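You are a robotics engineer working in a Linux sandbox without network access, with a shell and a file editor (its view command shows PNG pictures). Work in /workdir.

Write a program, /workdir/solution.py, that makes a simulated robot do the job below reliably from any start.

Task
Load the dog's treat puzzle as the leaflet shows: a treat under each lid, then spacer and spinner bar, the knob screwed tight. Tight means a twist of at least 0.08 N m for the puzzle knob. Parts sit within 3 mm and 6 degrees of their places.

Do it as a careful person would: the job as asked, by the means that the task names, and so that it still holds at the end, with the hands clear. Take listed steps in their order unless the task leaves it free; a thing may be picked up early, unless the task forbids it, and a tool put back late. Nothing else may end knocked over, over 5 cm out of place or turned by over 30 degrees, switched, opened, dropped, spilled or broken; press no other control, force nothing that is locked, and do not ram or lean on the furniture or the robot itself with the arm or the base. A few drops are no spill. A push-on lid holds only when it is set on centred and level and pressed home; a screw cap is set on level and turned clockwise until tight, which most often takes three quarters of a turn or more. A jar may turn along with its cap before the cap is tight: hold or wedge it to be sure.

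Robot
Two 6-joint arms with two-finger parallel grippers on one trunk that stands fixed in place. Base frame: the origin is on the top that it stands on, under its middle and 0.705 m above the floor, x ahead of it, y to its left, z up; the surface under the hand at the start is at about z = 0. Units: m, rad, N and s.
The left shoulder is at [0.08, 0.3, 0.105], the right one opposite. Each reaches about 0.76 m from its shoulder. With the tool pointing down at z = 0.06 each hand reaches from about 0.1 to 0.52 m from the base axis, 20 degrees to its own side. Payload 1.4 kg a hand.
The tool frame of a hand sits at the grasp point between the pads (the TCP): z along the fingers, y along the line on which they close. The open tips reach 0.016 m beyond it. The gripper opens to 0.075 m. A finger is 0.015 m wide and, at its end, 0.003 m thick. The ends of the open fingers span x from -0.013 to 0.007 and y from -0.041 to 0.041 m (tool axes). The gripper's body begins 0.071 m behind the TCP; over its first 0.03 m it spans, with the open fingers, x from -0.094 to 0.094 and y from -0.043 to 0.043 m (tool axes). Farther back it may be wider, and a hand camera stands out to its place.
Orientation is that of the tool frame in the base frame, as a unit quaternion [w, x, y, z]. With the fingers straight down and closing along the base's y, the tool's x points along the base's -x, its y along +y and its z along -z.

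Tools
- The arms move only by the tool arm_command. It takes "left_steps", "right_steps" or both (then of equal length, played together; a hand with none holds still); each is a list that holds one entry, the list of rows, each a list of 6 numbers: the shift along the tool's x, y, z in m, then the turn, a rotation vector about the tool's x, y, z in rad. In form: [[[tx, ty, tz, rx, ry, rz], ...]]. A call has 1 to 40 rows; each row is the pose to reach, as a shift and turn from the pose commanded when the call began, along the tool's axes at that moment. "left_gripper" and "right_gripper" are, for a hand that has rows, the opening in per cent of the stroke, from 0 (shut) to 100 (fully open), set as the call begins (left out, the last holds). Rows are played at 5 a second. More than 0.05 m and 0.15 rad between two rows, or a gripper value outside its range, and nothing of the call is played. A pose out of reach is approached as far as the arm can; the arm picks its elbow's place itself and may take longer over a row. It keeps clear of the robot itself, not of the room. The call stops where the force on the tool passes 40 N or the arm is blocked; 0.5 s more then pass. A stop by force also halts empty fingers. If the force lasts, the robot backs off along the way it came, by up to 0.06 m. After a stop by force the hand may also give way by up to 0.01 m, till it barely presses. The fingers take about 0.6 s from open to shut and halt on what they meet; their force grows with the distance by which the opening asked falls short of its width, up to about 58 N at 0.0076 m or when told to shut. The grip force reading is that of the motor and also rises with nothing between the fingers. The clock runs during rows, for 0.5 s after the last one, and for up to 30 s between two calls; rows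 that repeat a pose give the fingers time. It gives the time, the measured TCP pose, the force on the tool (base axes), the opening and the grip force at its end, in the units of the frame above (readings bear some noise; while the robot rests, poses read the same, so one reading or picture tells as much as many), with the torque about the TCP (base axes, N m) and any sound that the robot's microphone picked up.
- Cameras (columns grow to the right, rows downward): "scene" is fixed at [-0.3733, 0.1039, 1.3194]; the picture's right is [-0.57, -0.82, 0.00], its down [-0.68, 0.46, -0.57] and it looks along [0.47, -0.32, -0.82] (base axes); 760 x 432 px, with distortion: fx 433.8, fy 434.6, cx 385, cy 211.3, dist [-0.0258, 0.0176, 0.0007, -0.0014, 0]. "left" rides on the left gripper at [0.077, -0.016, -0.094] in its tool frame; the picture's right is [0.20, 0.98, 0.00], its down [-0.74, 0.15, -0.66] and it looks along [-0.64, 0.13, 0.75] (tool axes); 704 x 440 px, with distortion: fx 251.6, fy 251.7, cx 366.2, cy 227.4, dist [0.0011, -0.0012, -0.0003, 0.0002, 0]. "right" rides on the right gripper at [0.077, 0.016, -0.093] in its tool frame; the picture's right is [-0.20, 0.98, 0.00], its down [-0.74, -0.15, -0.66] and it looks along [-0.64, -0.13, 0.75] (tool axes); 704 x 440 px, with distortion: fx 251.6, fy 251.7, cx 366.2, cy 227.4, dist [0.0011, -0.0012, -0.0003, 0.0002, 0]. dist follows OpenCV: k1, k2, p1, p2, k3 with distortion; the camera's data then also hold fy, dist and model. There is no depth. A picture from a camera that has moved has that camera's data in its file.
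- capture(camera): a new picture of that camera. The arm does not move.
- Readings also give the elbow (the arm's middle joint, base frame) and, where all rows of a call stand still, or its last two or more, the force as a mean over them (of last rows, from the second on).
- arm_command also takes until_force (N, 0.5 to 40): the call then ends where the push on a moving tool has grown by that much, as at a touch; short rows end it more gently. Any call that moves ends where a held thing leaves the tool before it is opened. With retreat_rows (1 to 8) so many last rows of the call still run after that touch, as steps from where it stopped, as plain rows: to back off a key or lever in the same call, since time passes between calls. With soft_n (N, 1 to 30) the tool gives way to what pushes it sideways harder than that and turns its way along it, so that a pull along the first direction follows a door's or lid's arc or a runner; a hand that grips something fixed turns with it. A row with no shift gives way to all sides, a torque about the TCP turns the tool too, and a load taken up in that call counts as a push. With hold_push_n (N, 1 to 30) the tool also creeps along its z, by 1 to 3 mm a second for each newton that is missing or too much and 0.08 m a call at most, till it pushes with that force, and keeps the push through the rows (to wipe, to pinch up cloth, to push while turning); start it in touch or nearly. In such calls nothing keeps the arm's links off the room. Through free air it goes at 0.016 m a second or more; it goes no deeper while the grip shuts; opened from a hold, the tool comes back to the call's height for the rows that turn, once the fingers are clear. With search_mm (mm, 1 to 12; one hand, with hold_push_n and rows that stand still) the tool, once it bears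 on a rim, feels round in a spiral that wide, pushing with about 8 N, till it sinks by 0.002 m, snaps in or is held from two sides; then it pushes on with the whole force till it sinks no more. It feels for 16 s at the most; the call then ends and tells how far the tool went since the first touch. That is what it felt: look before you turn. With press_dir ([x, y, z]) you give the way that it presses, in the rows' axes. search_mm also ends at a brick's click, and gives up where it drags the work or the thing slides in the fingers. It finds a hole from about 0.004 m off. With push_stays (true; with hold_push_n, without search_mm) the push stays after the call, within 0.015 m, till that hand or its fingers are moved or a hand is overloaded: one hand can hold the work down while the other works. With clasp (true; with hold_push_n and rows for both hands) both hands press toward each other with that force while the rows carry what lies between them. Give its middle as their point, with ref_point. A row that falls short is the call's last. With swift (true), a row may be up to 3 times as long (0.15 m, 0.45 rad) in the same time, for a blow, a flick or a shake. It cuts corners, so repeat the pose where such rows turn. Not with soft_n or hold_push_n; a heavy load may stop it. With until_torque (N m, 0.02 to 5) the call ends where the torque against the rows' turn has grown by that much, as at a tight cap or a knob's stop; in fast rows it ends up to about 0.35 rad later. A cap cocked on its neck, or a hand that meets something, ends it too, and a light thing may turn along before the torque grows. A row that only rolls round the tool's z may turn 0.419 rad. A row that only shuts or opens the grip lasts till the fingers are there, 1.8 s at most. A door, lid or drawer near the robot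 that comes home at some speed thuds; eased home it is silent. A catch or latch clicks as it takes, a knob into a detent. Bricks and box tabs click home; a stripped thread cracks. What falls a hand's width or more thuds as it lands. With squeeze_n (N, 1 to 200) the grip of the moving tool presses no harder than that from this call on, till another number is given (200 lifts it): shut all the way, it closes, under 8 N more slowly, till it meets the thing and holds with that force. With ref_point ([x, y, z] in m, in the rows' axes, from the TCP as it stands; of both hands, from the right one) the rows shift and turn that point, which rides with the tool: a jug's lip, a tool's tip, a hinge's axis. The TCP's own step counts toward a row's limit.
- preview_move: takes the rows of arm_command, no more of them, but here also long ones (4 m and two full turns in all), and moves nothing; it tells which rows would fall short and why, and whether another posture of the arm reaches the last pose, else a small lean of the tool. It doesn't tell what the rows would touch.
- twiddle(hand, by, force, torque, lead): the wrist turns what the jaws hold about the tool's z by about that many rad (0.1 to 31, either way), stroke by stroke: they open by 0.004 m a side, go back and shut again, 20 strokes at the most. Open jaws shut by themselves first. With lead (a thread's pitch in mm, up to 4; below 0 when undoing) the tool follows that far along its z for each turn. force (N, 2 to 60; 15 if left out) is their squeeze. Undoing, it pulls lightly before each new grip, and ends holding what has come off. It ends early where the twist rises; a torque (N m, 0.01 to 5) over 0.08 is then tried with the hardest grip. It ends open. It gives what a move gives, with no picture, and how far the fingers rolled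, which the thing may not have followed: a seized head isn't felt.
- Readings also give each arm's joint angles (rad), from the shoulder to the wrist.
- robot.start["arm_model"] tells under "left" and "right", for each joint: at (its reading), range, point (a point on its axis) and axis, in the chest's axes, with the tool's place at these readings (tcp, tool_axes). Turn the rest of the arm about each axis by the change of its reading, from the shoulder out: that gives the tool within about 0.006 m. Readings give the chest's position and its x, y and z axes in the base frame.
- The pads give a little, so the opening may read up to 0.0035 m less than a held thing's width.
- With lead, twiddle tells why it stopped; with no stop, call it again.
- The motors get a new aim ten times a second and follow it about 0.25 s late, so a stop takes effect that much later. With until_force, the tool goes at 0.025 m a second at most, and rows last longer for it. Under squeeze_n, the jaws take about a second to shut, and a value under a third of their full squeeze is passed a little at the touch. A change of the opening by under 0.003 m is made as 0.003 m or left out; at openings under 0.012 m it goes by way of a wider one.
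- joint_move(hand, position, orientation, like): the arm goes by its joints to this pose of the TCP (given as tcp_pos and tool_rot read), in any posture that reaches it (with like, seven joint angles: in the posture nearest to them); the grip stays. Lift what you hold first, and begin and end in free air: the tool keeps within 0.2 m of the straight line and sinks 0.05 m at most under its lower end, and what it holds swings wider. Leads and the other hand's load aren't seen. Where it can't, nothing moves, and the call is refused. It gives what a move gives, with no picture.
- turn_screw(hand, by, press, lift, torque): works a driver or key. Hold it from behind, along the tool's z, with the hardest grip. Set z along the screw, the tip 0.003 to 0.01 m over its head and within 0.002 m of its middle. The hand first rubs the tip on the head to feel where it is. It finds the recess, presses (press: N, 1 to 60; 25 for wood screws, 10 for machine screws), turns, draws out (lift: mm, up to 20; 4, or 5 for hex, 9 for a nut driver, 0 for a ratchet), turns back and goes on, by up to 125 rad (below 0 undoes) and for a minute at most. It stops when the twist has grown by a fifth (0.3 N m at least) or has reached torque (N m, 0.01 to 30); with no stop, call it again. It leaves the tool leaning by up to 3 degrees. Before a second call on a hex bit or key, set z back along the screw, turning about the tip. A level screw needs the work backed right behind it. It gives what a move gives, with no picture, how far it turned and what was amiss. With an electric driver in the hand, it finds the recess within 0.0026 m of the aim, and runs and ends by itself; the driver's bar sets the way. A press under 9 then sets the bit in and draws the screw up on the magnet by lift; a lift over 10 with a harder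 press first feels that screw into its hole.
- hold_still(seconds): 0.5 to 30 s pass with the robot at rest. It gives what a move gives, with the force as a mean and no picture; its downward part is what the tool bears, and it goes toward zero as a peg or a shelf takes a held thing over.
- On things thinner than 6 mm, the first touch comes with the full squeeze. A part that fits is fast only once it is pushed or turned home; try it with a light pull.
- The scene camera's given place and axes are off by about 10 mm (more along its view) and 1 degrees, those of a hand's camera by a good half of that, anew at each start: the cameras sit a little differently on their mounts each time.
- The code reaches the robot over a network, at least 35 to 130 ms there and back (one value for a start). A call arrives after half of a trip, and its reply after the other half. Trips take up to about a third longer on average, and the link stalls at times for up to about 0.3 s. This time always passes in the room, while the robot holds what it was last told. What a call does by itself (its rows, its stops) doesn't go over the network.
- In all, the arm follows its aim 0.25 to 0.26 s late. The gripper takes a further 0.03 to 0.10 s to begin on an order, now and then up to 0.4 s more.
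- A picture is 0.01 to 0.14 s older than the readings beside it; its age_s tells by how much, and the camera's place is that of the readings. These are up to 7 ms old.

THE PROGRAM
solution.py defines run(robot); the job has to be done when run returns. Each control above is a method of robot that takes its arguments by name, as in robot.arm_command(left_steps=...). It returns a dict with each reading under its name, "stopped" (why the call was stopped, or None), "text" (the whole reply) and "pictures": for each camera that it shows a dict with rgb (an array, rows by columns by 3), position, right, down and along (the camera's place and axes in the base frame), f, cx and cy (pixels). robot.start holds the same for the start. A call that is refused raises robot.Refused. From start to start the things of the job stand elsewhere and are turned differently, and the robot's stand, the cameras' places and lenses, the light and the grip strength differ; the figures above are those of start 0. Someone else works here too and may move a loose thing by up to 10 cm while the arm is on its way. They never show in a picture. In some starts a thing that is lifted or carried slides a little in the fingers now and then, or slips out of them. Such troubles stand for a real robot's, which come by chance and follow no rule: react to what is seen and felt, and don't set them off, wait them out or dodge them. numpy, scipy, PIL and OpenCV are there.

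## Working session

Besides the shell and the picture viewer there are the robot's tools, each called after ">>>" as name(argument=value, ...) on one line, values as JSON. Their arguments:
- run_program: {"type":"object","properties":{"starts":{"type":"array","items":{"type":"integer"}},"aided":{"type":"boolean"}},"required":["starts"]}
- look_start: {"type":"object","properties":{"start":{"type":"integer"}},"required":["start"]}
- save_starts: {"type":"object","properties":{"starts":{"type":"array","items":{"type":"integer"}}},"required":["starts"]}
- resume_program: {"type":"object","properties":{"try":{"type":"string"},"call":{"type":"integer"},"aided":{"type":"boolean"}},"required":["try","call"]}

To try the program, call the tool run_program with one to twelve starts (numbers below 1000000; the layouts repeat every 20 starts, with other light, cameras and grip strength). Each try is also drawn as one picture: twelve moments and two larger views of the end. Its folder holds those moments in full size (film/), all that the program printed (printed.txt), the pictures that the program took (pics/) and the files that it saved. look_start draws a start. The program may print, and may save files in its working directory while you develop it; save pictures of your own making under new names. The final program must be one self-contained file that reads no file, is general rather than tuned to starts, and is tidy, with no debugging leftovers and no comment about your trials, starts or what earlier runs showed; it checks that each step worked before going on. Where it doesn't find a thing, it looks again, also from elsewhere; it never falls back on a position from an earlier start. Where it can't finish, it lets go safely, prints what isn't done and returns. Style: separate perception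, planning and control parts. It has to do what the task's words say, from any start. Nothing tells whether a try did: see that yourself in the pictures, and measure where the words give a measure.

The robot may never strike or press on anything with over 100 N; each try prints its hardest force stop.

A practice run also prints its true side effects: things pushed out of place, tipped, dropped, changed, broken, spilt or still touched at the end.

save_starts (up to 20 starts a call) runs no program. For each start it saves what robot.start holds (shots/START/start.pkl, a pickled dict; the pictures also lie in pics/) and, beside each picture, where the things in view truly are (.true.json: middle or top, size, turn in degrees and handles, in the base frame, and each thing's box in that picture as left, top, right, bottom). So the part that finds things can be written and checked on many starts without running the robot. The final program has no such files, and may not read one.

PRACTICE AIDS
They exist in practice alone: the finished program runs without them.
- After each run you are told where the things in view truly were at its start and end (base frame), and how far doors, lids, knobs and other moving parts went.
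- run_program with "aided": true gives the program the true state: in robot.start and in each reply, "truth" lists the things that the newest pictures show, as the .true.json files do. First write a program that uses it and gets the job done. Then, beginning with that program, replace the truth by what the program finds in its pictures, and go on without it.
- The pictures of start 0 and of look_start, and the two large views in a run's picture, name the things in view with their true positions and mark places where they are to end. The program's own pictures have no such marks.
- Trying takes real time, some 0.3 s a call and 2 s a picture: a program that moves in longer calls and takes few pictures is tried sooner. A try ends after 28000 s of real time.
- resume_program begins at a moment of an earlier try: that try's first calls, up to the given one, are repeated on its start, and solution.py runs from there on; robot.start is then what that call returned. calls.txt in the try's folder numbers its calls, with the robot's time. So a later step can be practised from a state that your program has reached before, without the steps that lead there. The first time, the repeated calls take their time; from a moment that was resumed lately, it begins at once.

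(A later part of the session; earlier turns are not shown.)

```bash
cd /workdir && cat src/37_search.py src/40_scene.py
```

```text
# ----------------------------------------------------------------------------
# Perception: searching a picture for a thing
# ----------------------------------------------------------------------------

class Plan:
    """A picture laid out on a level plane, as if seen from above."""

    def __init__(self, view, height, cell, reach=0.45, allowed=None):
        ticks = np.arange(-reach, reach, cell)
        points = np.stack(np.meshgrid(view.eye[0] + ticks, view.eye[1] + ticks, [height]), axis=-1)[:, :, 0]
        pixels = view.project(points)
        seen = view.frames(pixels) & (gap_xy(points, view.eye) < min(reach, 2.6 * (view.eye[2] - height)))
        column, row = np.where(seen[..., None], pixels, 0).astype(int).transpose(2, 0, 1)
        seen &= view.open_pixels()[row, column]
        if allowed:
            seen[seen] = allowed(points[seen])
        left, top, width, depth = cv2.boundingRect(seen.astype(np.uint8))
        window = np.s_[max(top - 8, 0):top + depth + 8, max(left - 8, 0):left + width + 8]
        self.cell, self.points, self.seen = cell, points[window], seen[window]
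        self.tones = view.colours(pixels[window])

    def stamp(self, outlines, yaw, half):
        """A mask of the outlines (in metres) turned by yaw, on a square of cells round the origin."""
        mask = np.zeros((2 * half + 1, 2 * half + 1), np.uint8)
        for outline in outlines:
            corners = outline @ turn_z(yaw)[:2, :2].T / self.cell + half
            cv2.fillConvexPoly(mask, np.round(corners * 16).astype(np.int32), 1, shift=4)
        return mask.astype(np.float32)

    def peaks(self, scores, yaws, radius, count):
        """The best local maxima of a stack of score maps: (score, place, yaw)."""
        best = scores.max(axis=0)
        top = cv2.dilate(best, np.ones((2 * int(radius / self.cell) + 1,) * 2, np.uint8))
        rows, columns = np.nonzero((best >= top) & (best > 0))
        order = np.argsort(-best[rows, columns])[:count]
        return [(best[r, c], self.points[r, c], yaws[scores[:, r, c].argmax()])
                for r, c in zip(rows[order], columns[order])]


def guess_puzzle(view):
    """Poses at which the puzzle's top would cover its colour in the picture, the likeliest first."""
    plan = Plan(view, PUZZLE_HEIGHT, 6 * MM, reach=0.55)
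    beech = ((BEECH.likeness(plan.tones) - 0.5) * plan.seen).astype(np.float32)
    holes = [(middle + ring(*outline)) * MM for middle, *outline in WELLS.values()]
    yaws, scores = np.radians(np.arange(-90, 90, 6)), []
    for yaw in yaws:
        stamp = (2 * plan.stamp([oblong(0.1, 0.12)], yaw, 36) - plan.stamp([oblong(0.135, 0.155)], yaw, 36)
                 - 2 * plan.stamp(holes, yaw, 36))
        scores.append(cv2.filter2D(beech, -1, stamp, borderType=cv2.BORDER_CONSTANT))
    return [pose(turn_z(yaw + flip), place) for _, place, yaw in plan.peaks(np.array(scores), yaws, 0.03, 3)
            for flip in (0.0, np.pi)]


def guess_parts(plan, kind, count):
    """Patches of the kind's size and colour that stand out from what is round them: (place, yaw)."""
    colour, (saturation, hue) = kind.shape.solids[0].colour, kind.paint
    shade = plan.tones[..., 0] - np.clip(plan.tones[..., 0], *colour.lightness)
    tint = plan.tones[..., 1:] @ turn_z(np.radians(hue))[:2, :2] - [saturation, 0.0]
    near = plan.seen / (1.0 + (shade / 10.0) ** 2 + (tint[..., 0] / 18.0) ** 2 + (tint[..., 1] / 10.0) ** 2)
    near, like = near.astype(np.float32), (plan.seen * colour.likeness(plan.tones)).astype(np.float32)
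    radii = np.linalg.norm(kind.patch, axis=1)
    yaws = [0.0] if len(kind.patch) > 4 else np.arange(0.0, np.pi - 0.01, min(0.4, 0.012 / radii[0]))
    half, scores = int((radii[0] + 0.016) / plan.cell), []
    for yaw in yaws:
        inner = plan.stamp([kind.patch], yaw, half)
        outer = cv2.dilate(inner, cv2.getStructuringElement(cv2.MORPH_ELLIPSE, (9, 9)))
        inner, outer = inner / inner.sum(), outer / outer.sum()
        mean, square, rise, fill = (cv2.filter2D(image, -1, stamp) for image, stamp in
                                    [(near, outer), (near ** 2, outer), (near, inner - outer), (like, inner)])
        usual = np.sqrt((np.maximum(square - mean ** 2, 0.0) + 0.002) * (inner.max() / outer.max() - 1.0))
        scores.append((rise / usual - 0.3) * (fill > 0.3))
    return [(place, yaw) for _, place, yaw in plan.peaks(np.array(scores), yaws, 0.014, count)]


def postures(kind, yaw):
    """Ways in which a part may lie whose patch points along yaw, each with the doubt in its angles."""
    if kind is BAR:
        return [(turn_z(yaw), [5.0, 5.0, 5.0])]
    if kind is SPACER:
        return [(np.eye(3), [3.0, 3.0, 1.0]), (turn_z(yaw) @ turn([0.0, np.pi / 2, 0.0]), [10.0, 10.0, 20.0])]
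    if kind is KNOB:
        tipped = [turn_z(k * np.pi / 2) @ turn([0.0, 0.75, 0.0]) for k in range(4)]
        return [(rot, [15.0, 15.0, 25.0]) for rot in [np.eye(3)] + tipped]
    yaws = np.arange(0.0, 360.0 / kind.turns, 30.0) if kind.turns else [0.0]
    return [(turn_z(np.radians(angle)), [13.0, 13.0, 12.0]) for angle in yaws]


def fit_part(view, kind, place, doubt, ways):
    """The best match of a part near this place, whose covariance is doubt, over the given postures."""
    matches = []
    for rot, angles in ways:
        spread = spread_of(0.0, angles)
        spread[:3, :3] = doubt
        matches.append(fit(view, kind.shape, pose(rot, place), spread))
    return max(matches, key=lambda match: match.support)


# ----------------------------------------------------------------------------
# Perception: what stands where
# ----------------------------------------------------------------------------

SEARCH_AREA = np.array([0.32, 0.6])     # half sizes of the area round the puzzle in which parts are sought
CLOSE = 0.23                            # a look from nearer than this is a close one
SURE = 0.4                              # the support with which a match is believed


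@dataclass(eq=False)
class Thing:
    """A part that lies about, or one that is held; the pose of that is in the tool's frame."""

    kind: Kind
    pose: np.ndarray
    spread: np.ndarray
    sighting: np.ndarray = None     # the pose before it is taken to rest on something
    evidence: float = 0.0
    seen_in: View = None            # the latest close look that showed it well
    looks: int = 0                  # how often a hand has gone to look at it in vain

    @property
    def place(self):
        return self.pose[:3, 3]


class Snapshot(View):
    """A hand camera's picture, with the state of that hand."""

    def __init__(self, picture, side, joints, opening, load):
        super().__init__(picture, None)
        self.side, self.joints, self.opening, self.load = side, joints, round(opening, 3), load
        self.tool, self.located = None, False


class Floor:
    """A map of where the pictures have shown the bare table, and where a white board."""

    CELL = 5 * MM
    CORNER = np.array([-0.1, -0.95])

    def __init__(self):
        cells = np.moveaxis(np.mgrid[:160, :380], 0, -1) * self.CELL + self.CORNER
        self.points = np.dstack([cells, np.full(cells.shape[:2], BOARD_HEIGHT / 2)])
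        self.votes = np.zeros(cells.shape[:2] + (3,))

    def add(self, view):
        pixels = view.project(self.points)
        seen = view.frames(pixels) & (gap_xy(self.points, view.eye) < 2.2 * view.eye[2])
        column, row = np.moveaxis(np.where(seen[..., None], pixels, 0).astype(int), -1, 0)
        seen &= view.open_pixels()[row, column]
        weight = seen * np.minimum(0.015 / np.sum((self.points - view.eye) ** 2, axis=-1), 0.4)
        tones = view.colours(pixels)
        votes = np.dstack([np.ones(seen.shape), TABLE.likeness(tones), WHITE.likeness(tones)])
        self.votes += weight[..., None] * (votes - self.votes)

    def shares(self, points):
        """How much each point has looked like the table, and how much like a board."""
        cells = np.round((points[..., :2] - self.CORNER) / self.CELL).astype(int)
        votes = self.votes[tuple(np.moveaxis(np.clip(cells, 0, np.array(self.votes.shape[:2]) - 1), -1, 0))]
        return votes[..., 1] / (votes[..., 0] + 0.005), votes[..., 2] / (votes[..., 0] + 0.005)

    def height(self, points):
        table, board = self.shares(points)
        return BOARD_HEIGHT * (board > 0.7 * table + 0.05)


class Scene:
    """All that is known about the things, kept up to date from the hand cameras' pictures."""

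    def __init__(self, start):
        self.calibration, self.floor = Calibration(start), Floor()
        self.stage = None       # where the puzzle first stood; the leaflet and the boards stand round that
        self.missing = {kind: 4 if kind is TREAT else 1 for kind in KINDS}
        self.candidates = []    # what looks like the parts that still lie about
        self.fitted = []        # (kind, pose in the puzzle's frame) of the parts on top of the puzzle
        self.mirages = []       # (kind, place) where the fingers found nothing

    @property
    def puzzle(self):
        return self.calibration.puzzle

    def ranked(self, kind):
        return sorted((thing for thing in self.candidates if thing.kind is kind), key=lambda thing: -thing.evidence)

    def loose(self):
        return [thing for kind, count in self.missing.items() for thing in self.ranked(kind)[:count]]

    def over_puzzle(self, points, margin=0.0):
        return np.all(np.abs(apply(inverse(self.puzzle), points)[..., :2]) < BLOCK.corners[:, :2].max(0) + margin, -1)

    def aim(self, view, camera=None):
        """Give a picture its camera's pose, and the things that may hide others in it."""
        view.camera = self.calibration.camera(view.side, view.joints) if camera is None else camera
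        view.tool = view.camera @ inverse(self.calibration.seat(view.side))
        view.screens = [(gripper(view.opening), view.tool)]
        if view.load:
            view.screens.append((view.load.kind.shape, view.tool @ view.load.pose))
        if self.stage is not None:
            view.screens += [(PUZZLE, self.puzzle), (LEAFLET, self.stage)]
            view.screens += [(kind.shape, self.puzzle @ place) for kind, place in self.fitted]

    def learn_seat(self, view):
        """Refine how the camera sits on the hand, from the fingers in its picture."""
        def measure(tool, spread):
            match = fit(view, gripper(view.opening), tool, spread)
            return match if match.support > SURE else None

        self.aim(view)
        self.calibration.learn_seat(view.side, view.joints, measure)

    def find_puzzle(self, view):
        """Search a whole picture for the puzzle, and go by what it shows if it is there."""
        self.aim(view)
        view.screens = [screen for screen in view.screens if screen[0] is not PUZZLE][:2 if view.load else 1]
        search = spread_of([12 * MM, 12 * MM, 2 * MM], [0.5, 0.5, 5.0])
        matches = [fit(view, PUZZLE, guess, search + self.calibration.doubt(view.side, view.joints, guess))
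                   for guess in guess_puzzle(view)]
        best = max(matches, key=lambda match: match.support * match.count, default=None)
        if best is None or best.support < 0.65 or best.count < 80 or best.share < 0.4:
            return False
        self.calibration.place_puzzle(best.pose)
        self.calibration.learn_arm(view.side, view.joints, lambda *_: best)
        if self.stage is None:
            self.stage = self.puzzle
        return True

    def locate(self, view):
        """Refine the calibration and this picture's camera pose on the puzzle; tell whether that showed."""
        def measure(puzzle, spread):
            match = fit(view, PUZZLE, puzzle, 2 * spread)
            if match.support < 0.7:
                wider = fit(view, PUZZLE, puzzle, 2 * spread + spread_of(3 * MM, 0.7))
                match = wider if wider.support > match.support + 0.05 else match
            return match if match.support > 0.55 and match.count > 50 else None

        self.aim(view)
        camera = self.calibration.learn_arm(view.side, view.joints, measure)
        self.aim(view, camera)
        return camera is not None

    def searchable(self, points):
        inside = np.all(np.abs(apply(inverse(self.stage), points)[:, :2]) < SEARCH_AREA, axis=1)
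        for arm in self.calibration.arms.values():
            inside &= np.any(np.abs(points - arm.base)[:, :2] > [0.045, 0.11], axis=1)
        return inside & (gap_xy(points, np.zeros(2)) > 0.06)

    def scan(self, view, kinds=KINDS):
        """Take in all the loose parts that a picture shows, and doubt those that it should show."""
        self.floor.add(view)
        plan = Plan(view, 18 * MM, 3 * MM, allowed=self.searchable)
        for kind in [kind for kind in kinds if self.missing[kind]]:
            known = [thing for thing in self.ranked(kind) if view.shows(thing.place[None])[0]]
            matches = [self.follow(view, thing) for thing in known]
            matches += [self.examine(view, kind, place, yaw)
                        for place, yaw in guess_parts(plan, kind, self.missing[kind] + 2)]
            apart, taken = max(0.8 * kind.width, 0.7 * np.abs(kind.patch).max()), []
            for match in sorted(matches, key=lambda match: -match.support * np.sqrt(match.share)):
                place = match.pose[:3, 3]
                mirages = [spot for other, spot in self.mirages if other is kind]
                if all(gap_xy(place, spot) > apart for spot in taken + mirages):
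                    taken.append(place)
                    self.record(view, kind, match, apart)
        self.candidates = [thing for thing in self.candidates if thing.evidence > 0.15]

    def follow(self, view, thing):
        return fit(view, thing.kind.shape, thing.pose, spread_of(4 * MM, 6.0))

    def examine(self, view, kind, place, yaw):
        """The best match of a part that a patch at this place may belong to."""
        ray = (place - view.eye) / (place[2] - view.eye[2])
        place = view.eye + ray * (kind.foot + BOARD_HEIGHT / 2 - view.eye[2])
        height = (5 * MM) ** 2 + self.calibration.doubt(view.side, view.joints, pose(pos=place))[2, 2]
        doubt = np.outer(ray, ray) * height + np.diag([5 * MM, 5 * MM, 2 * MM]) ** 2
        match = fit_part(view, kind, place, doubt, postures(kind, yaw))
        if kind in LIDS.values():
            match.support = max(match.support, 0.35)    # nothing else on the table has a lid's colour
        return match

    def record(self, view, kind, match, apart):
        distance = np.linalg.norm(match.pose[:3, 3] - view.eye)
        weight = np.clip((0.16 / distance) ** 2, 0.25, 0.8) * match.share
        thing = next((thing for thing in self.ranked(kind) if gap_xy(thing.place, match.pose[:3, 3]) < apart), None)
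        start, spread = match.pose, spread_of(8 * MM, 15.0)
        if thing is None:
            thing = Thing(kind, start, spread, start, 0.8 * match.support * np.sqrt(match.share))
            self.candidates.append(thing)
        else:
            thing.evidence += weight * (match.support - thing.evidence)
            if match.support < SURE or match.share < 0.5 or (thing.seen_in and distance > CLOSE):
                return
            earlier, doubt = pose(start[:3, :3], thing.sighting[:3, 3]), spread.copy()
            doubt[:3, :3] = thing.spread[:3, :3]
            if blend(earlier, doubt, match)[2] < 16.0:
                start, spread = earlier, doubt
        thing.sighting, thing.spread, _ = blend(start, spread, match)
        thing.spread = thing.spread + spread_of(1.0 * MM + distance / 300, 1.5 + 5 * distance)
        thing.pose = self.rested(thing)
        if match.support >= SURE and match.share >= 0.5 and distance < CLOSE:
            thing.seen_in = view

    def rested(self, thing):
        """The likeliest pose of a sighted part, given that it rests on the table, a board or the puzzle."""
        frame, kind = thing.sighting, thing.kind
        if self.over_puzzle(frame[None, :3, 3])[0]:
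            levels = [(PUZZLE_HEIGHT, 1.0)]
        else:
            around = frame[:2, 3] + ring(kind.width + 8 * MM, 16)
            table, board = (share.mean() + 0.02 for share in self.floor.shares(around))
            levels = [(0.0, table / (table + board)), (BOARD_HEIGHT, board / (table + board))]
        options = [(30.0, frame)]
        for level, chance in levels:
            upright = pose(turn_z(yaw_of(frame)), np.r_[frame[:2, 3], level + kind.foot])
            leaning = shifted(frame, (level - apply(frame, kind.shape.corners)[:, 2].min()) * UP)
            for rest, doubt, rarity in [(upright, spread_of([9, 9, 0.7 * MM], [0.3, 0.3, 999]), 0.0),
                                        (leaning, spread_of([9, 9, 2.0 * MM], 999), 9.0)]:
                found, _, surprise = blend(frame, thing.spread, Match(rest, np.linalg.inv(doubt)))
                options.append((surprise + rarity - 2 * np.log(chance), found))
        return min(options, key=lambda option: option[0])[1]

    def track_load(self, view):
        """Refine the pose of the held part in the tool's frame; tell whether it showed."""
        load, rot = view.load, view.tool[:3, :3]
        start, shape = view.tool @ load.pose, load.kind.shape
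        for shift, spin in [(2 * MM, 4.0), (6 * MM, 15.0)]:
            slipped = load.spread + spread_of([shift, 0.5 * MM, shift], [1.5, spin, spin / 2])
            match = fit(view, shape, start, turned_spread(rot, slipped))
            if match.support > 0.55:
                break
        if match.support < SURE:
            return False
        match.information = match.information / 3
        found, spread, surprise = blend(start, turned_spread(rot, load.spread + spread_of(0.15 * MM, 0.2)), match)
        if surprise > 20.0:
            found, spread, _ = blend(start, turned_spread(rot, slipped), match)
        load.pose, load.spread = inverse(view.tool) @ found, turned_spread(rot.T, spread)
        self.aim(view, view.camera)
        return True

    def measure(self, view, kind, place):
        """Match a part that should lie at this place in the puzzle's frame; the match's pose is in that frame."""
        screens = view.screens
        if kind is TREAT:
            view.screens = [screen for screen in screens if screen[0] is not PUZZLE]
        match = fit(view, kind.shape, self.puzzle @ place, spread_of([2 * MM, 2 * MM, 2 * MM], 4.0))
        view.screens, match.pose = screens, inverse(self.puzzle) @ match.pose
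        return match
```

```bash
cd /workdir && cat src/50_planning.py src/60_control.py
```

```text
# ----------------------------------------------------------------------------
# Planning
# ----------------------------------------------------------------------------

YAWS = np.radians(np.arange(0, 360, 15))
LEANS = np.radians(np.arange(-60, 61, 6))
APPROACH = 50 * MM          # from how far back along its fingers the hand comes to a grasp
GRIP_ROOM = 18 * MM         # how much wider than a part the fingers are on the way to it
WORK_WIDTH = 0.52           # beyond this distance to either side of the puzzle other things may stand
COMFORT = np.array([3, 10, 8, 10]) * MM     # wanted clearance from floor, furniture, stand and small things


def leaning(yaw, lean):
    """Tool axes with the fingers down, leaning by this angle toward the direction of the yaw."""
    return turn_z(yaw) @ turn(np.multiply.outer(lean, [0.0, -1.0, 0.0])) @ DOWN


def grasps(kind):
    """Tool poses in a part's frame, by yaw and lean."""
    rot = leaning(YAWS[:, None], LEANS)
    return pose(rot, kind.hold * UP - kind.depth * rot[..., 2])


def backed(tools, distance):
    return shifted(tools, -distance * tools[..., :3, 2])


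def lowered(kind, frame, level):
    """The part's pose moved up or down until it touches this level."""
    return shifted(frame, (level - apply(frame, kind.shape.corners)[:, 2].min()) * UP)


def symmetries(kind):
    """Turns about a part's axis that leave it the same."""
    return pose(turn_z(YAWS[::len(YAWS) // kind.turns if kind.turns else 1]))


@lru_cache(maxsize=None)
def hand(side, opening):
    return Shape(gripper(opening).solids[:4] + [BODY, CAMERAS[side], WRIST])


@lru_cache(maxsize=None)
def blades(opening):
    return Shape(gripper(opening).solids[:2])


class Surroundings:
    """What one hand has to keep clear of at the moment."""

    def __init__(self, scene, side, other_tool, apart_from=None):
        self.side, self.scene, self.arm = side, scene, scene.calibration.arms[side]
        other_hand = apply(other_tool, np.r_[PALM.corners, CAMERAS[side].corners, [[0, 0, 0.02]]])
        self.furniture = [(Solid(np.r_[other_hand, other_hand + 0.2 * UP] / MM), np.eye(4))]
        self.points = np.zeros((0, 3))
        if scene.stage is not None:
            self.furniture += [(BLOCK, scene.puzzle), (LEAFLET.solids[0], scene.stage)]
            small = [(Shape([POST]), scene.puzzle)] + [(kind.shape, scene.puzzle @ at) for kind, at in scene.fitted]
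            small += [(thing.kind.shape, thing.pose) for thing in scene.loose() if thing is not apart_from]
            self.points = np.concatenate([apply(frame, shape.skin) for shape, frame in small])

    def clearances(self, joints, opening, load=None):
        """Distances (n, 4) of the hand and its load from the floor, furniture, stand and small things."""
        tools, shape = self.scene.calibration.tool(self.side, joints), hand(self.side, round(opening, 3))
        bodies = [(solid, np.eye(4)) for solid in shape.solids]
        skin = np.r_[shape.skin[shape.skin[:, 2] > -15 * MM], shape.skin[::3], shape.corners]
        if load:
            bodies += [(solid, load.pose) for solid in load.kind.shape.solids]
            skin = np.r_[skin, apply(load.pose, load.kind.shape.skin[::2])]
        margin = np.clip(-skin[:, 2] / 10, 0.0, 6 * MM)
        true, read = apply(tools, skin), apply(self.arm.forward(joints), skin)
        floor = true[..., 2] - self.scene.floor.height(true)
        furniture = np.min([solid.distance(apply(inverse(frame), true)) for solid, frame in self.furniture], axis=0)
        stand = np.full(floor.shape, 1.0)
        for solid in STAND:
            near = solid.distance(tools[:, :3, 3]) < 0.16
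            stand[near] = np.minimum(stand[near], np.minimum(solid.distance(true[near]), solid.distance(read[near])))
        points = self.points[np.any(gap_xy(self.points[:, None], tools[::8, :3, 3]) < 0.17, axis=1)]
        small = np.min([solid.distance(apply(inverse(tools @ frame), points)).min(axis=1, initial=1.0)
                        - 5 * MM * (solid in shape.solids[4:]) for solid, frame in bodies], axis=0)
        return np.c_[np.min(np.array([floor, furniture, stand]) - margin, axis=2).T, small]

    def strain(self, joints):
        """How awkward postures are for the arm; infinite out of its reach."""
        low, high = self.arm.limits.T + np.array([[0, 0, 0.5, 0, 0, 0], [0] * 6])
        room = np.minimum(joints - low, high - joints)
        cost = np.sum(np.clip(1.0 - room / [0.3, 0.3, 0.4, 0.15, 0.3, 0.3], 0.0, None) ** 2, axis=-1)
        cost += 0.1 * joints[..., 5] ** 2 + 0.5 * (joints[..., 4] - np.pi / 2) ** 2
        return np.where(np.all(room > 0.03, axis=-1), cost, np.inf)

    def cost(self, tools, opening, hovers=None):
        """The cost of having the hand at these poses, after coming by way of the hovers."""
        shape, tools = tools.shape[:-2], tools.reshape(-1, 4, 4)
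        joints = self.scene.calibration.joints(self.side, tools)
        cost = self.strain(joints) + (np.arccos(np.clip(-tools[:, 2, 2], -1.0, 1.0)) / np.radians(35)) ** 2
        if hovers is not None:
            cost += 0.5 * self.strain(self.scene.calibration.joints(self.side, hovers.reshape(-1, 4, 4)))
        able = np.isfinite(cost)
        if able.any():
            room = self.clearances(joints[able], opening)
            cost[able] += np.where(room.min(axis=1) > -2 * MM,
                                   2 * np.sum(np.clip(1.0 - room / COMFORT, 0.0, None) ** 2, axis=1), np.inf)
        if self.scene.stage is not None:
            aside = np.abs(apply(inverse(self.scene.stage) @ tools, PALM.corners)[..., 1]).max(axis=1)
            cost += (np.maximum(aside - WORK_WIDTH, 0.0) / 0.04) ** 2
        return np.nan_to_num(cost, nan=np.inf, posinf=np.inf).reshape(shape)


@dataclass
class Transfer:
    """How a part is to be moved: to its place in the puzzle or, if level is given, to a stop on the way."""

    cost: float
    side: str
    tool: np.ndarray            # the tool's pose at the grasp
    part: np.ndarray            # the part's pose that goes with that
    goal: np.ndarray = None
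    level: float = None


class Planner:
    """Chooses the hand, the grasp, the places to look from and the way there."""

    RELAY_COST = 2.5

    def __init__(self, scene, tool_of):
        self.scene, self.tool_of = scene, tool_of
        self.barred = []        # (side, tool pose) where the arm did not get to

    def surroundings(self, side, apart_from=None):
        other = SIDES[1 - SIDES.index(side)]
        return Surroundings(self.scene, side, self.parked(other), apart_from)

    def station(self, side, azimuth, radius, height, lean):
        """A tool pose in cylinder coordinates round the arm's foot; the azimuth counts outward."""
        yaw = np.radians(azimuth if side == "left" else -azimuth)
        place = self.scene.calibration.arms[side].base + turn_z(yaw) @ [radius, 0.0, height]
        return pose(leaning(yaw, np.radians(lean)), place)

    def parked(self, side):
        return self.station(side, 25, 0.18, 0.17, 14)

    def unbarred(self, side, tools):
        cost = np.zeros(tools.shape[:-2])
        for tool in [tool for arm, tool in self.barred if arm == side]:
            cost += 4.0 * (pose_gap(tools, tool) < 0.03)
        return cost

    def lookout(self, point, distance, sides=SIDES):
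        """The best hand and tool pose for seeing this point from this far: (side, pose), or None."""
        spot = np.array([77 * MM, 0.0, -94 * MM]) + distance * np.array([-0.4, 0.0, 0.92])
        rot = leaning(YAWS[:, None], np.radians(np.arange(0, 37, 6)))
        tools, options = pose(rot, point - rot @ spot), []
        for side in sides:
            cost = self.surroundings(side).cost(tools, FULL_OPENING, shifted(tools, 5 * MM * UP))
            cost += self.unbarred(side, tools) + 0.5 * pose_gap(tools, self.tool_of(side))
            options.append((cost.min(), side, tools.reshape(-1, 4, 4)[cost.argmin()]))
        cost, side, tool = min(options, key=lambda option: option[0])
        return (side, tool) if np.isfinite(cost) else None

    def pick_costs(self, around, kind, part):
        """Tool poses for gripping a part at this pose, raised as the floor demands, and their costs."""
        tools, opening = part @ grasps(kind), kind.width + GRIP_ROOM
        tips = apply(tools, blades(round(opening, 3)).corners)
        lack = np.clip(np.max(self.scene.floor.height(tips) + COMFORT[0] - tips[..., 2], axis=-1), 0.0, 5 * MM)
        tools = shifted(tools, lack[..., None] * UP)
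        cost = around.cost(tools, opening, backed(tools, APPROACH)) + self.unbarred(around.side, tools)
        if kind.flats:
            askew = np.abs(wrap(YAWS, 2 * np.pi / kind.flats))[:, None]
            cost += np.where(askew < 0.01, 0.0, 1.5 + 3.0 * askew if kind is TREAT else np.inf)
        return tools, cost + (lack / (4 * MM)) ** 2 + 0.5 * LEANS ** 2

    def place_costs(self, around, task):
        """The cost of fitting the part in the puzzle, for each grasp."""
        kind, place = task.kind, self.scene.puzzle @ task.place
        tools = shifted(place, task.release * UP) @ grasps(kind)
        cost = around.cost(tools, kind.width + 10 * MM, shifted(tools, (task.entry - task.release + 0.015) * UP))
        cost += self.unbarred(around.side, tools) + (3.0 if task.entry > 0.012 and kind is not TREAT else 1.0) * LEANS ** 2
        step = len(YAWS) // len(symmetries(kind))
        cost = np.tile(cost.reshape(-1, step, len(LEANS)).min(axis=0), (len(YAWS) // step, 1))
        if kind is KNOB:
            cost[:, np.abs(LEANS) > 0.01] = np.inf
        return cost

    def ways_to_take(self, thing):
        """Poses that a part may be treated as having, each with a cost for how far it is from the true one."""
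        ways = [(thing.pose, 0.0)]
        if thing.kind is SPACER and tilt_of(thing.pose) > 1.0:
            ways.append((thing.pose @ pose(turn([np.pi, 0.0, 0.0])), 0.0))
        if thing.kind is BAR:
            ways += [(thing.pose @ pose(turn([roll, 0.0, 0.0])), 25 * abs(roll))
                     for roll in (-0.26, -0.13, 0.13, 0.26)]
        return ways

    def transfer(self, thing, task):
        """The best way to get a part to its place, or a step nearer to it; None if there is no way."""
        kind = thing.kind
        around = {side: self.surroundings(side, thing) for side in SIDES}
        places = {side: self.place_costs(around[side], task) for side in SIDES}
        picks, options = [], []
        for side in SIDES:
            for part, awry in self.ways_to_take(thing):
                tools, cost = self.pick_costs(around[side], kind, part)
                cost += awry + 4.0 * np.minimum(pose_gap(backed(tools, APPROACH), self.tool_of(side)), 0.1)
                if np.isfinite(cost).any():
                    picks.append((side, part, tools, cost))
                    total = cost + places[side] + 2.0 * awry
                    options.append(Transfer(total.min(), side, tools.reshape(-1, 4, 4)[total.argmin()], part))
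        if options and min(option.cost for option in options) > self.RELAY_COST + 1.5:
            options += self.relays(thing, around, picks, places)
        return min((option for option in options if np.isfinite(option.cost)), key=lambda o: o.cost, default=None)

    def relays(self, thing, around, picks, places):
        """Ways to set a part down on a flat spot from which one of the hands can take it on."""
        kind, count, options = thing.kind, len(YAWS), []
        turned = (np.arange(count)[:, None] + np.arange(count)) % count     # by the part's yaw and the grasp's
        tilt = np.abs(LEANS[:, None] - LEANS) / np.radians(kind.topple + 0.01)
        tilt = np.where(tilt <= 1.0, 1.5 * tilt ** 2, np.inf)
        givers = {side for side, *_ in picks}
        takers = [side for side in SIDES if np.isfinite(places[side]).any()]
        for spot, level, flat in self.spots(thing, [(giver, taker) for giver in givers for taker in takers]):
            there = {side: self.pick_costs(around[side], kind, spot)[1][turned] for side in {*givers, *takers}}
            onward = np.min([(there[side] + places[side]).min(axis=(1, 2)) for side in takers], axis=0)
            onward = np.where(flat, np.minimum(onward, 30.0), np.inf)
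            for side, part, tools, cost in picks:
                total = cost[:, :, None] + there[side][:, :, None] + tilt + onward[:, None, None, None]
                yaw, grasp, lean, end = np.unravel_index(total.argmin(), total.shape)
                goal = spot @ pose(turn_z(YAWS[yaw])) @ grasps(kind)[grasp, end] @ inverse(grasps(kind)[grasp, lean])
                way = gap_xy(spot[:3, 3], thing.place)
                options.append(Transfer(total.min() + self.RELAY_COST + way, side, tools[grasp, lean], part,
                                        lowered(kind, goal, level), level))
        return options

    def spots(self, thing, pairs):
        """Free spots that suit these pairs of hands: the part's pose there, their level, and its fitting yaws."""
        scene, kind = self.scene, thing.kind
        grid = at_height(np.mgrid[0.12:0.48:0.02, -0.5:0.5:0.02].reshape(2, -1).T, 0.0)
        bottom = kind.shape.skin[kind.shape.skin[:, 2] < 1 * MM - kind.foot][::2, :2]
        footprint = apply(pose(turn_z(YAWS)), at_height(np.r_[bottom + 12 * MM * unit(bottom), ring(22 * MM, 12)], 0.0))
        points = grid[:, None, None] + footprint
        table, board = (share.min(axis=2) for share in scene.floor.shares(points))
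        flat = (np.maximum(table, board) > 0.6) & ~scene.over_puzzle(points, 15 * MM).any(axis=2)
        for other in scene.loose():
            if other is not thing:
                flat &= gap_xy(points, other.place).min(axis=2) > np.abs(other.kind.patch).max() + 25 * MM
        chosen = []
        for pair in pairs:
            rank = sum((gap_xy(grid, scene.calibration.arms[side].base) - 0.3) ** 2 for side in pair)
            rank = rank + 0.02 * gap_xy(grid, thing.place) + np.where(flat.any(axis=1), 0.01 - 0.01 * flat.mean(1), np.inf)
            for _ in range(5):
                if np.isfinite(rank.min()):
                    chosen.append(rank.argmin())
                    rank[gap_xy(grid, grid[chosen[-1]]) < 0.05] = np.inf
        for index in set(chosen):
            level = BOARD_HEIGHT * (board[index].max() > table[index].max())
            yield pose(pos=grid[index] + (level + kind.foot) * UP), level, flat[index]

    def best_goal(self, side, load, goals, lift):
        """Of these poses for a held part, the one that suits the hand best; None if none will do."""
        tools = goals @ inverse(load.pose)
        cost = self.surroundings(side).cost(tools, load.kind.width + 10 * MM, shifted(tools, lift * UP))
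        cost += self.unbarred(side, tools)
        return goals[cost.argmin()] if np.isfinite(cost.min()) else None

    def put_aside(self, side, load, tool):
        """A pose in which to set a held part down, as upright as can be, and the level there."""
        kind, around, options = load.kind, self.surroundings(side), []
        leans = np.radians(np.arange(-36, 37, 6))
        tools = pose(leaning(YAWS[:, None], leans))
        parts = tools @ load.pose
        for spot, level, flat in self.spots(Thing(kind, tool @ load.pose, load.spread), [(side, side)]):
            place = spot[:3, 3] - parts[..., :3, 3]
            place[..., 2] = level - apply(parts, kind.shape.corners)[..., 2].min(axis=-1)
            yaws = np.round(np.arctan2(parts[..., 1, 0], parts[..., 0, 0]) / YAWS[1]).astype(int)
            cost = around.cost(shifted(tools, place + 2 * MM * UP), kind.width + GRIP_ROOM) + 10 * tilt_of(parts)
            cost = np.where(flat[yaws], cost, np.inf)
            options.append((cost.min(), shifted(parts, place).reshape(-1, 4, 4)[cost.argmin()], level))
        cost, part, level = min(options, key=lambda option: option[0], default=(np.inf, None, None))
        return (part, level) if np.isfinite(cost) else None

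    def route(self, side, start, goal, opening, load):
        """A short way in joint space that keeps well clear of everything; None if there is none."""
        around, calibration = self.surroundings(side), self.scene.calibration
        highs = calibration.joints(side, np.array([self.station(side, 0, 0.22, 0.2, 16),
                                                   self.station(side, 0, 0.4, 0.26, 36)]))

        def exits(joints):
            return [joints] + [joints + share * np.r_[0.0, (high - joints)[1:5], 0.0]
                               for high in highs for share in (0.25, 0.55, 1.0)]

        def length(path):
            return np.linalg.norm(np.diff(path, axis=0) * [1, 1, 1, 0.6, 0.6, 0.3], axis=1).sum()

        best = (0.02, None)
        for path in sorted((np.array([start, a, b, goal]) for a in exits(start) for b in exits(goal)), key=length):
            joints = np.concatenate([np.linspace(a, b, 2 + int(np.abs(b - a).max() / 0.06))
                                     for a, b in zip(path, path[1:])])
            room = around.clearances(joints, opening, load) - [0.03, 0.0, -0.012, 0.0]
            places = calibration.tool(side, joints)[:, :3, 3]
            wanted = np.minimum(room[0] + 0.35 * np.linalg.norm(places - places[0], axis=1)[:, None],
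                                room[-1] + 0.35 * np.linalg.norm(places - places[-1], axis=1)[:, None])
            lack = np.max(np.minimum(wanted - 3 * MM, 0.025) - room)
            if lack <= 0.0:
                return path[1:]
            if lack < best[0]:
                best = (lack, path[1:])
        return best[1]

    def sink(self, task, tool, opening):
        """How much lower than at this pose the fingers can reach into the task's well."""
        edges = [np.linspace(*edge, 60) for solid in blades(round(opening, 3)).solids for edge in solid.edges]
        points = apply(inverse(self.scene.puzzle) @ tool, np.concatenate(edges))
        return points[task.cavity.distance(points) > -1.5 * MM, 2].min() - 1.5 * MM


# ----------------------------------------------------------------------------
# Control: moving an arm
# ----------------------------------------------------------------------------

class Setback(Exception):
    """A step has gone wrong, but may be tried again."""


class Arm:
    """Moves one arm along joint paths, making up for the friction and the play in its joints."""

    FRICTION = np.array([4.0, 13.0, 10.0, 9.0, 5.5, 7.0]) * 1e-3    # rad by which a joint trails its command
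    PLAY = np.radians([0.17, 0.05, 0.05, 0.05, 0.05, 0.05])         # by which a link trails its joint's reading
    DEAD_BAND = np.array([0.8, 1.5, 1.2, 1.2, 1.5, 4.0]) * 1e-3     # smaller moves are not worth making

    def __init__(self, robot, calibration, side):
        self.robot, self.calibration, self.side, self.model = robot, calibration, side, calibration.arms[side]
        self.reply = robot.start
        self.angles = self.model.solve(tool_reading(self.reply, side))
        self.command = None                 # the pose that the robot was last told, if that is known
        self.leads = np.array([-self.FRICTION, self.FRICTION])
        self.play = np.zeros(6)
        self.trim = np.zeros(6)             # what the latest picture adds to the calibration
        self.load = None

    @property
    def joints(self):
        return self.angles - self.play

    @property
    def tool(self):
        return self.calibration.tool(self.side, self.joints + self.trim)

    @property
    def opening(self):
        return self.reply[self.side + "_gripper_width"]

    def note(self, angles):
        self.play = np.clip(self.play + angles - self.angles, -self.PLAY, self.PLAY)
        self.angles = angles

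    def take(self, reply):
        self.reply = reply
        self.note(self.model.solve(tool_reading(reply, self.side)))
        if reply["stopped"]:
            self.command = None
            raise Setback(reply["stopped"])

    def sync(self):
        """Make sure of the commanded pose by naming it outright; the hand must be in free air."""
        tool = self.model.forward(self.angles + self.leads.mean(axis=0))
        x, y, z, w = Rotation.from_matrix(tool[:3, :3]).as_quat().tolist()
        self.command = tool
        try:
            self.take(self.robot.joint_move(hand=self.side, position=tool[:3, 3].tolist(), orientation=[w, x, y, z],
                                            like=list(self.reply[self.side + "_joint angles"])))
        except self.robot.Refused:
            pass

    def send(self, rows, **options):
        """Play rows of joint commands, in as many calls and with as many rows between as the limits demand."""
        if self.command is None:
            self.command = self.model.forward(self.angles + self.leads.mean(axis=0))
        tools = []
        for tool in self.model.forward(np.clip(rows, self.model.limits[:, 0] + 0.003, self.model.limits[:, 1] - 0.003)):
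            last = tools[-1] if tools else self.command
            shift, spin = np.linalg.norm(step_between(last, tool).reshape(2, 3), axis=1)
            tools += list(between(last, tool, 1 + int(max(shift / 0.048, spin / 0.145))))
        while tools:
            steps = inverse(self.command) @ np.array(tools[:40])
            steps = np.c_[steps[:, :3, 3], rotvec_of(steps[:, :3, :3])]
            count = np.argmax(np.r_[np.linalg.norm(steps[:, 3:], axis=1), 9.0] > 2.8)
            self.command, tools = tools[count - 1], tools[count:]
            self.take(self.robot.arm_command(**{self.side + "_steps": [steps[:count].tolist()]}, **options))

    def paced(self, path, pace):
        """Rows along a joint path, easing in and out; at a pace of 1 they are nearly as long as they may be."""
        fine = np.concatenate([np.linspace(a, b, 8, endpoint=False) for a, b in zip(path, path[1:])] + [path[-1:]])
        tools = self.model.forward(fine)
        shift = np.linalg.norm(np.diff(tools[:, :3, 3], axis=0), axis=1)
        spin = np.linalg.norm(rotvec_of(np.swapaxes(tools[:-1, :3, :3], 1, 2) @ tools[1:, :3, :3]), axis=1)
        effort = np.r_[0.0, np.cumsum(np.maximum(shift / 0.04, spin / 0.125) + 1e-9)]
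        speeds = np.zeros(0)
        while speeds.sum() < effort[-1]:
            rank = np.arange(1, len(speeds) + 2)
            speeds = np.minimum(pace, np.minimum(0.35 * rank, 0.25 * rank[::-1]))
        marks = np.cumsum(speeds) / speeds.sum() * effort[-1]
        return np.array([np.interp(marks, effort, column) for column in fine.T]).T

    def follow(self, path, pace=1.0, touching=False, **options):
        """Go through these joint waypoints. A move in free air teaches how far the joints trail."""
        path = np.vstack([self.joints, path])
        rows = self.paced(path, pace)
        ways = np.sign(np.diff(np.vstack([path[0], rows]), axis=0)) * (np.ptp(path, axis=0) > self.DEAD_BAND)
        sag, way = self.leads.mean(axis=0), ways[-1]
        plays = np.where(ways == 0, self.play, ways * self.PLAY)
        commands = rows + plays + sag + ways * (self.leads[1] - sag)
        if len(rows) > 3:
            self.play, self.angles = plays[-3], self.joints + plays[-3]
        self.send(np.vstack([commands, commands[-1], rows[-1] + plays[-1] + sag]), **options)
        self.play = np.where(np.ptp(path, axis=0) > 0.02, plays[-1], self.play)
        if not touching:
            usual = np.array([-self.FRICTION, self.FRICTION])
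            self.leads = usual + (self.leads - usual) * np.exp(-np.abs(path[-1] - path[0]).max())
            short = np.clip(rows[-1] + plays[-1] - self.angles, -0.006, 0.006)
            self.leads += np.array([way < 0, way > 0]) * 0.6 * short

    def glide(self, tools, pace=0.5, **options):
        """Go in straight lines through these tool poses, as far as they are in reach."""
        poses = [self.tool, *tools]
        line = np.concatenate([between(a, b, 1 + int(pose_gap(a, b) / 0.01)) for a, b in zip(poses, poses[1:])])
        joints = self.calibration.joints(self.side, line) - self.trim
        joints = joints[np.cumsum(np.isnan(joints).any(axis=1)) == 0]
        if len(joints):
            self.follow(joints, pace, **options)

    def reach(self, tool, tolerance, tries=3):
        """Bring the TCP to a nearby pose, correcting till it is within the tolerance."""
        for _ in range(tries):
            if np.linalg.norm(self.tool[:3, 3] - tool[:3, 3]) > tolerance or pose_gap(self.tool, tool) > 3 * MM:
                self.glide([tool], 0.3)

    def fingers(self, opening):
        return {self.side + "_gripper": float(np.clip(100 * opening / FULL_OPENING, 0.0, 100.0))}

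    def stay(self, rows=1, **options):
        self.take(self.robot.arm_command(**{self.side + "_steps": [[[0.0] * 6] * rows]}, **options))

    def grip(self, squeeze):
        self.stay(2, squeeze_n=squeeze, **self.fingers(0.0))

    def let_go(self, opening):
        self.load = None
        self.stay(2, **self.fingers(opening))

    def snapshot(self):
        """A picture from the hand's camera, taken once the arm has come to rest."""
        for _ in range(3):
            picture = self.robot.capture(camera=self.side)["pictures"][self.side]
            angles = self.calibration.joints_behind(self.side, picture)
            creep = pose_gap(*self.model.forward([angles, self.angles]))
            self.note(angles)
            if creep < 1.2 * MM:
                break
            self.take(self.robot.hold_still(seconds=0.5))
        return Snapshot(picture, self.side, self.joints, self.opening, self.load)

    def trust(self, view):
        """Take the tool to be where this picture, the latest, has placed it."""
        self.trim = np.nan_to_num(self.calibration.joints(self.side, view.tool) - view.joints)
```

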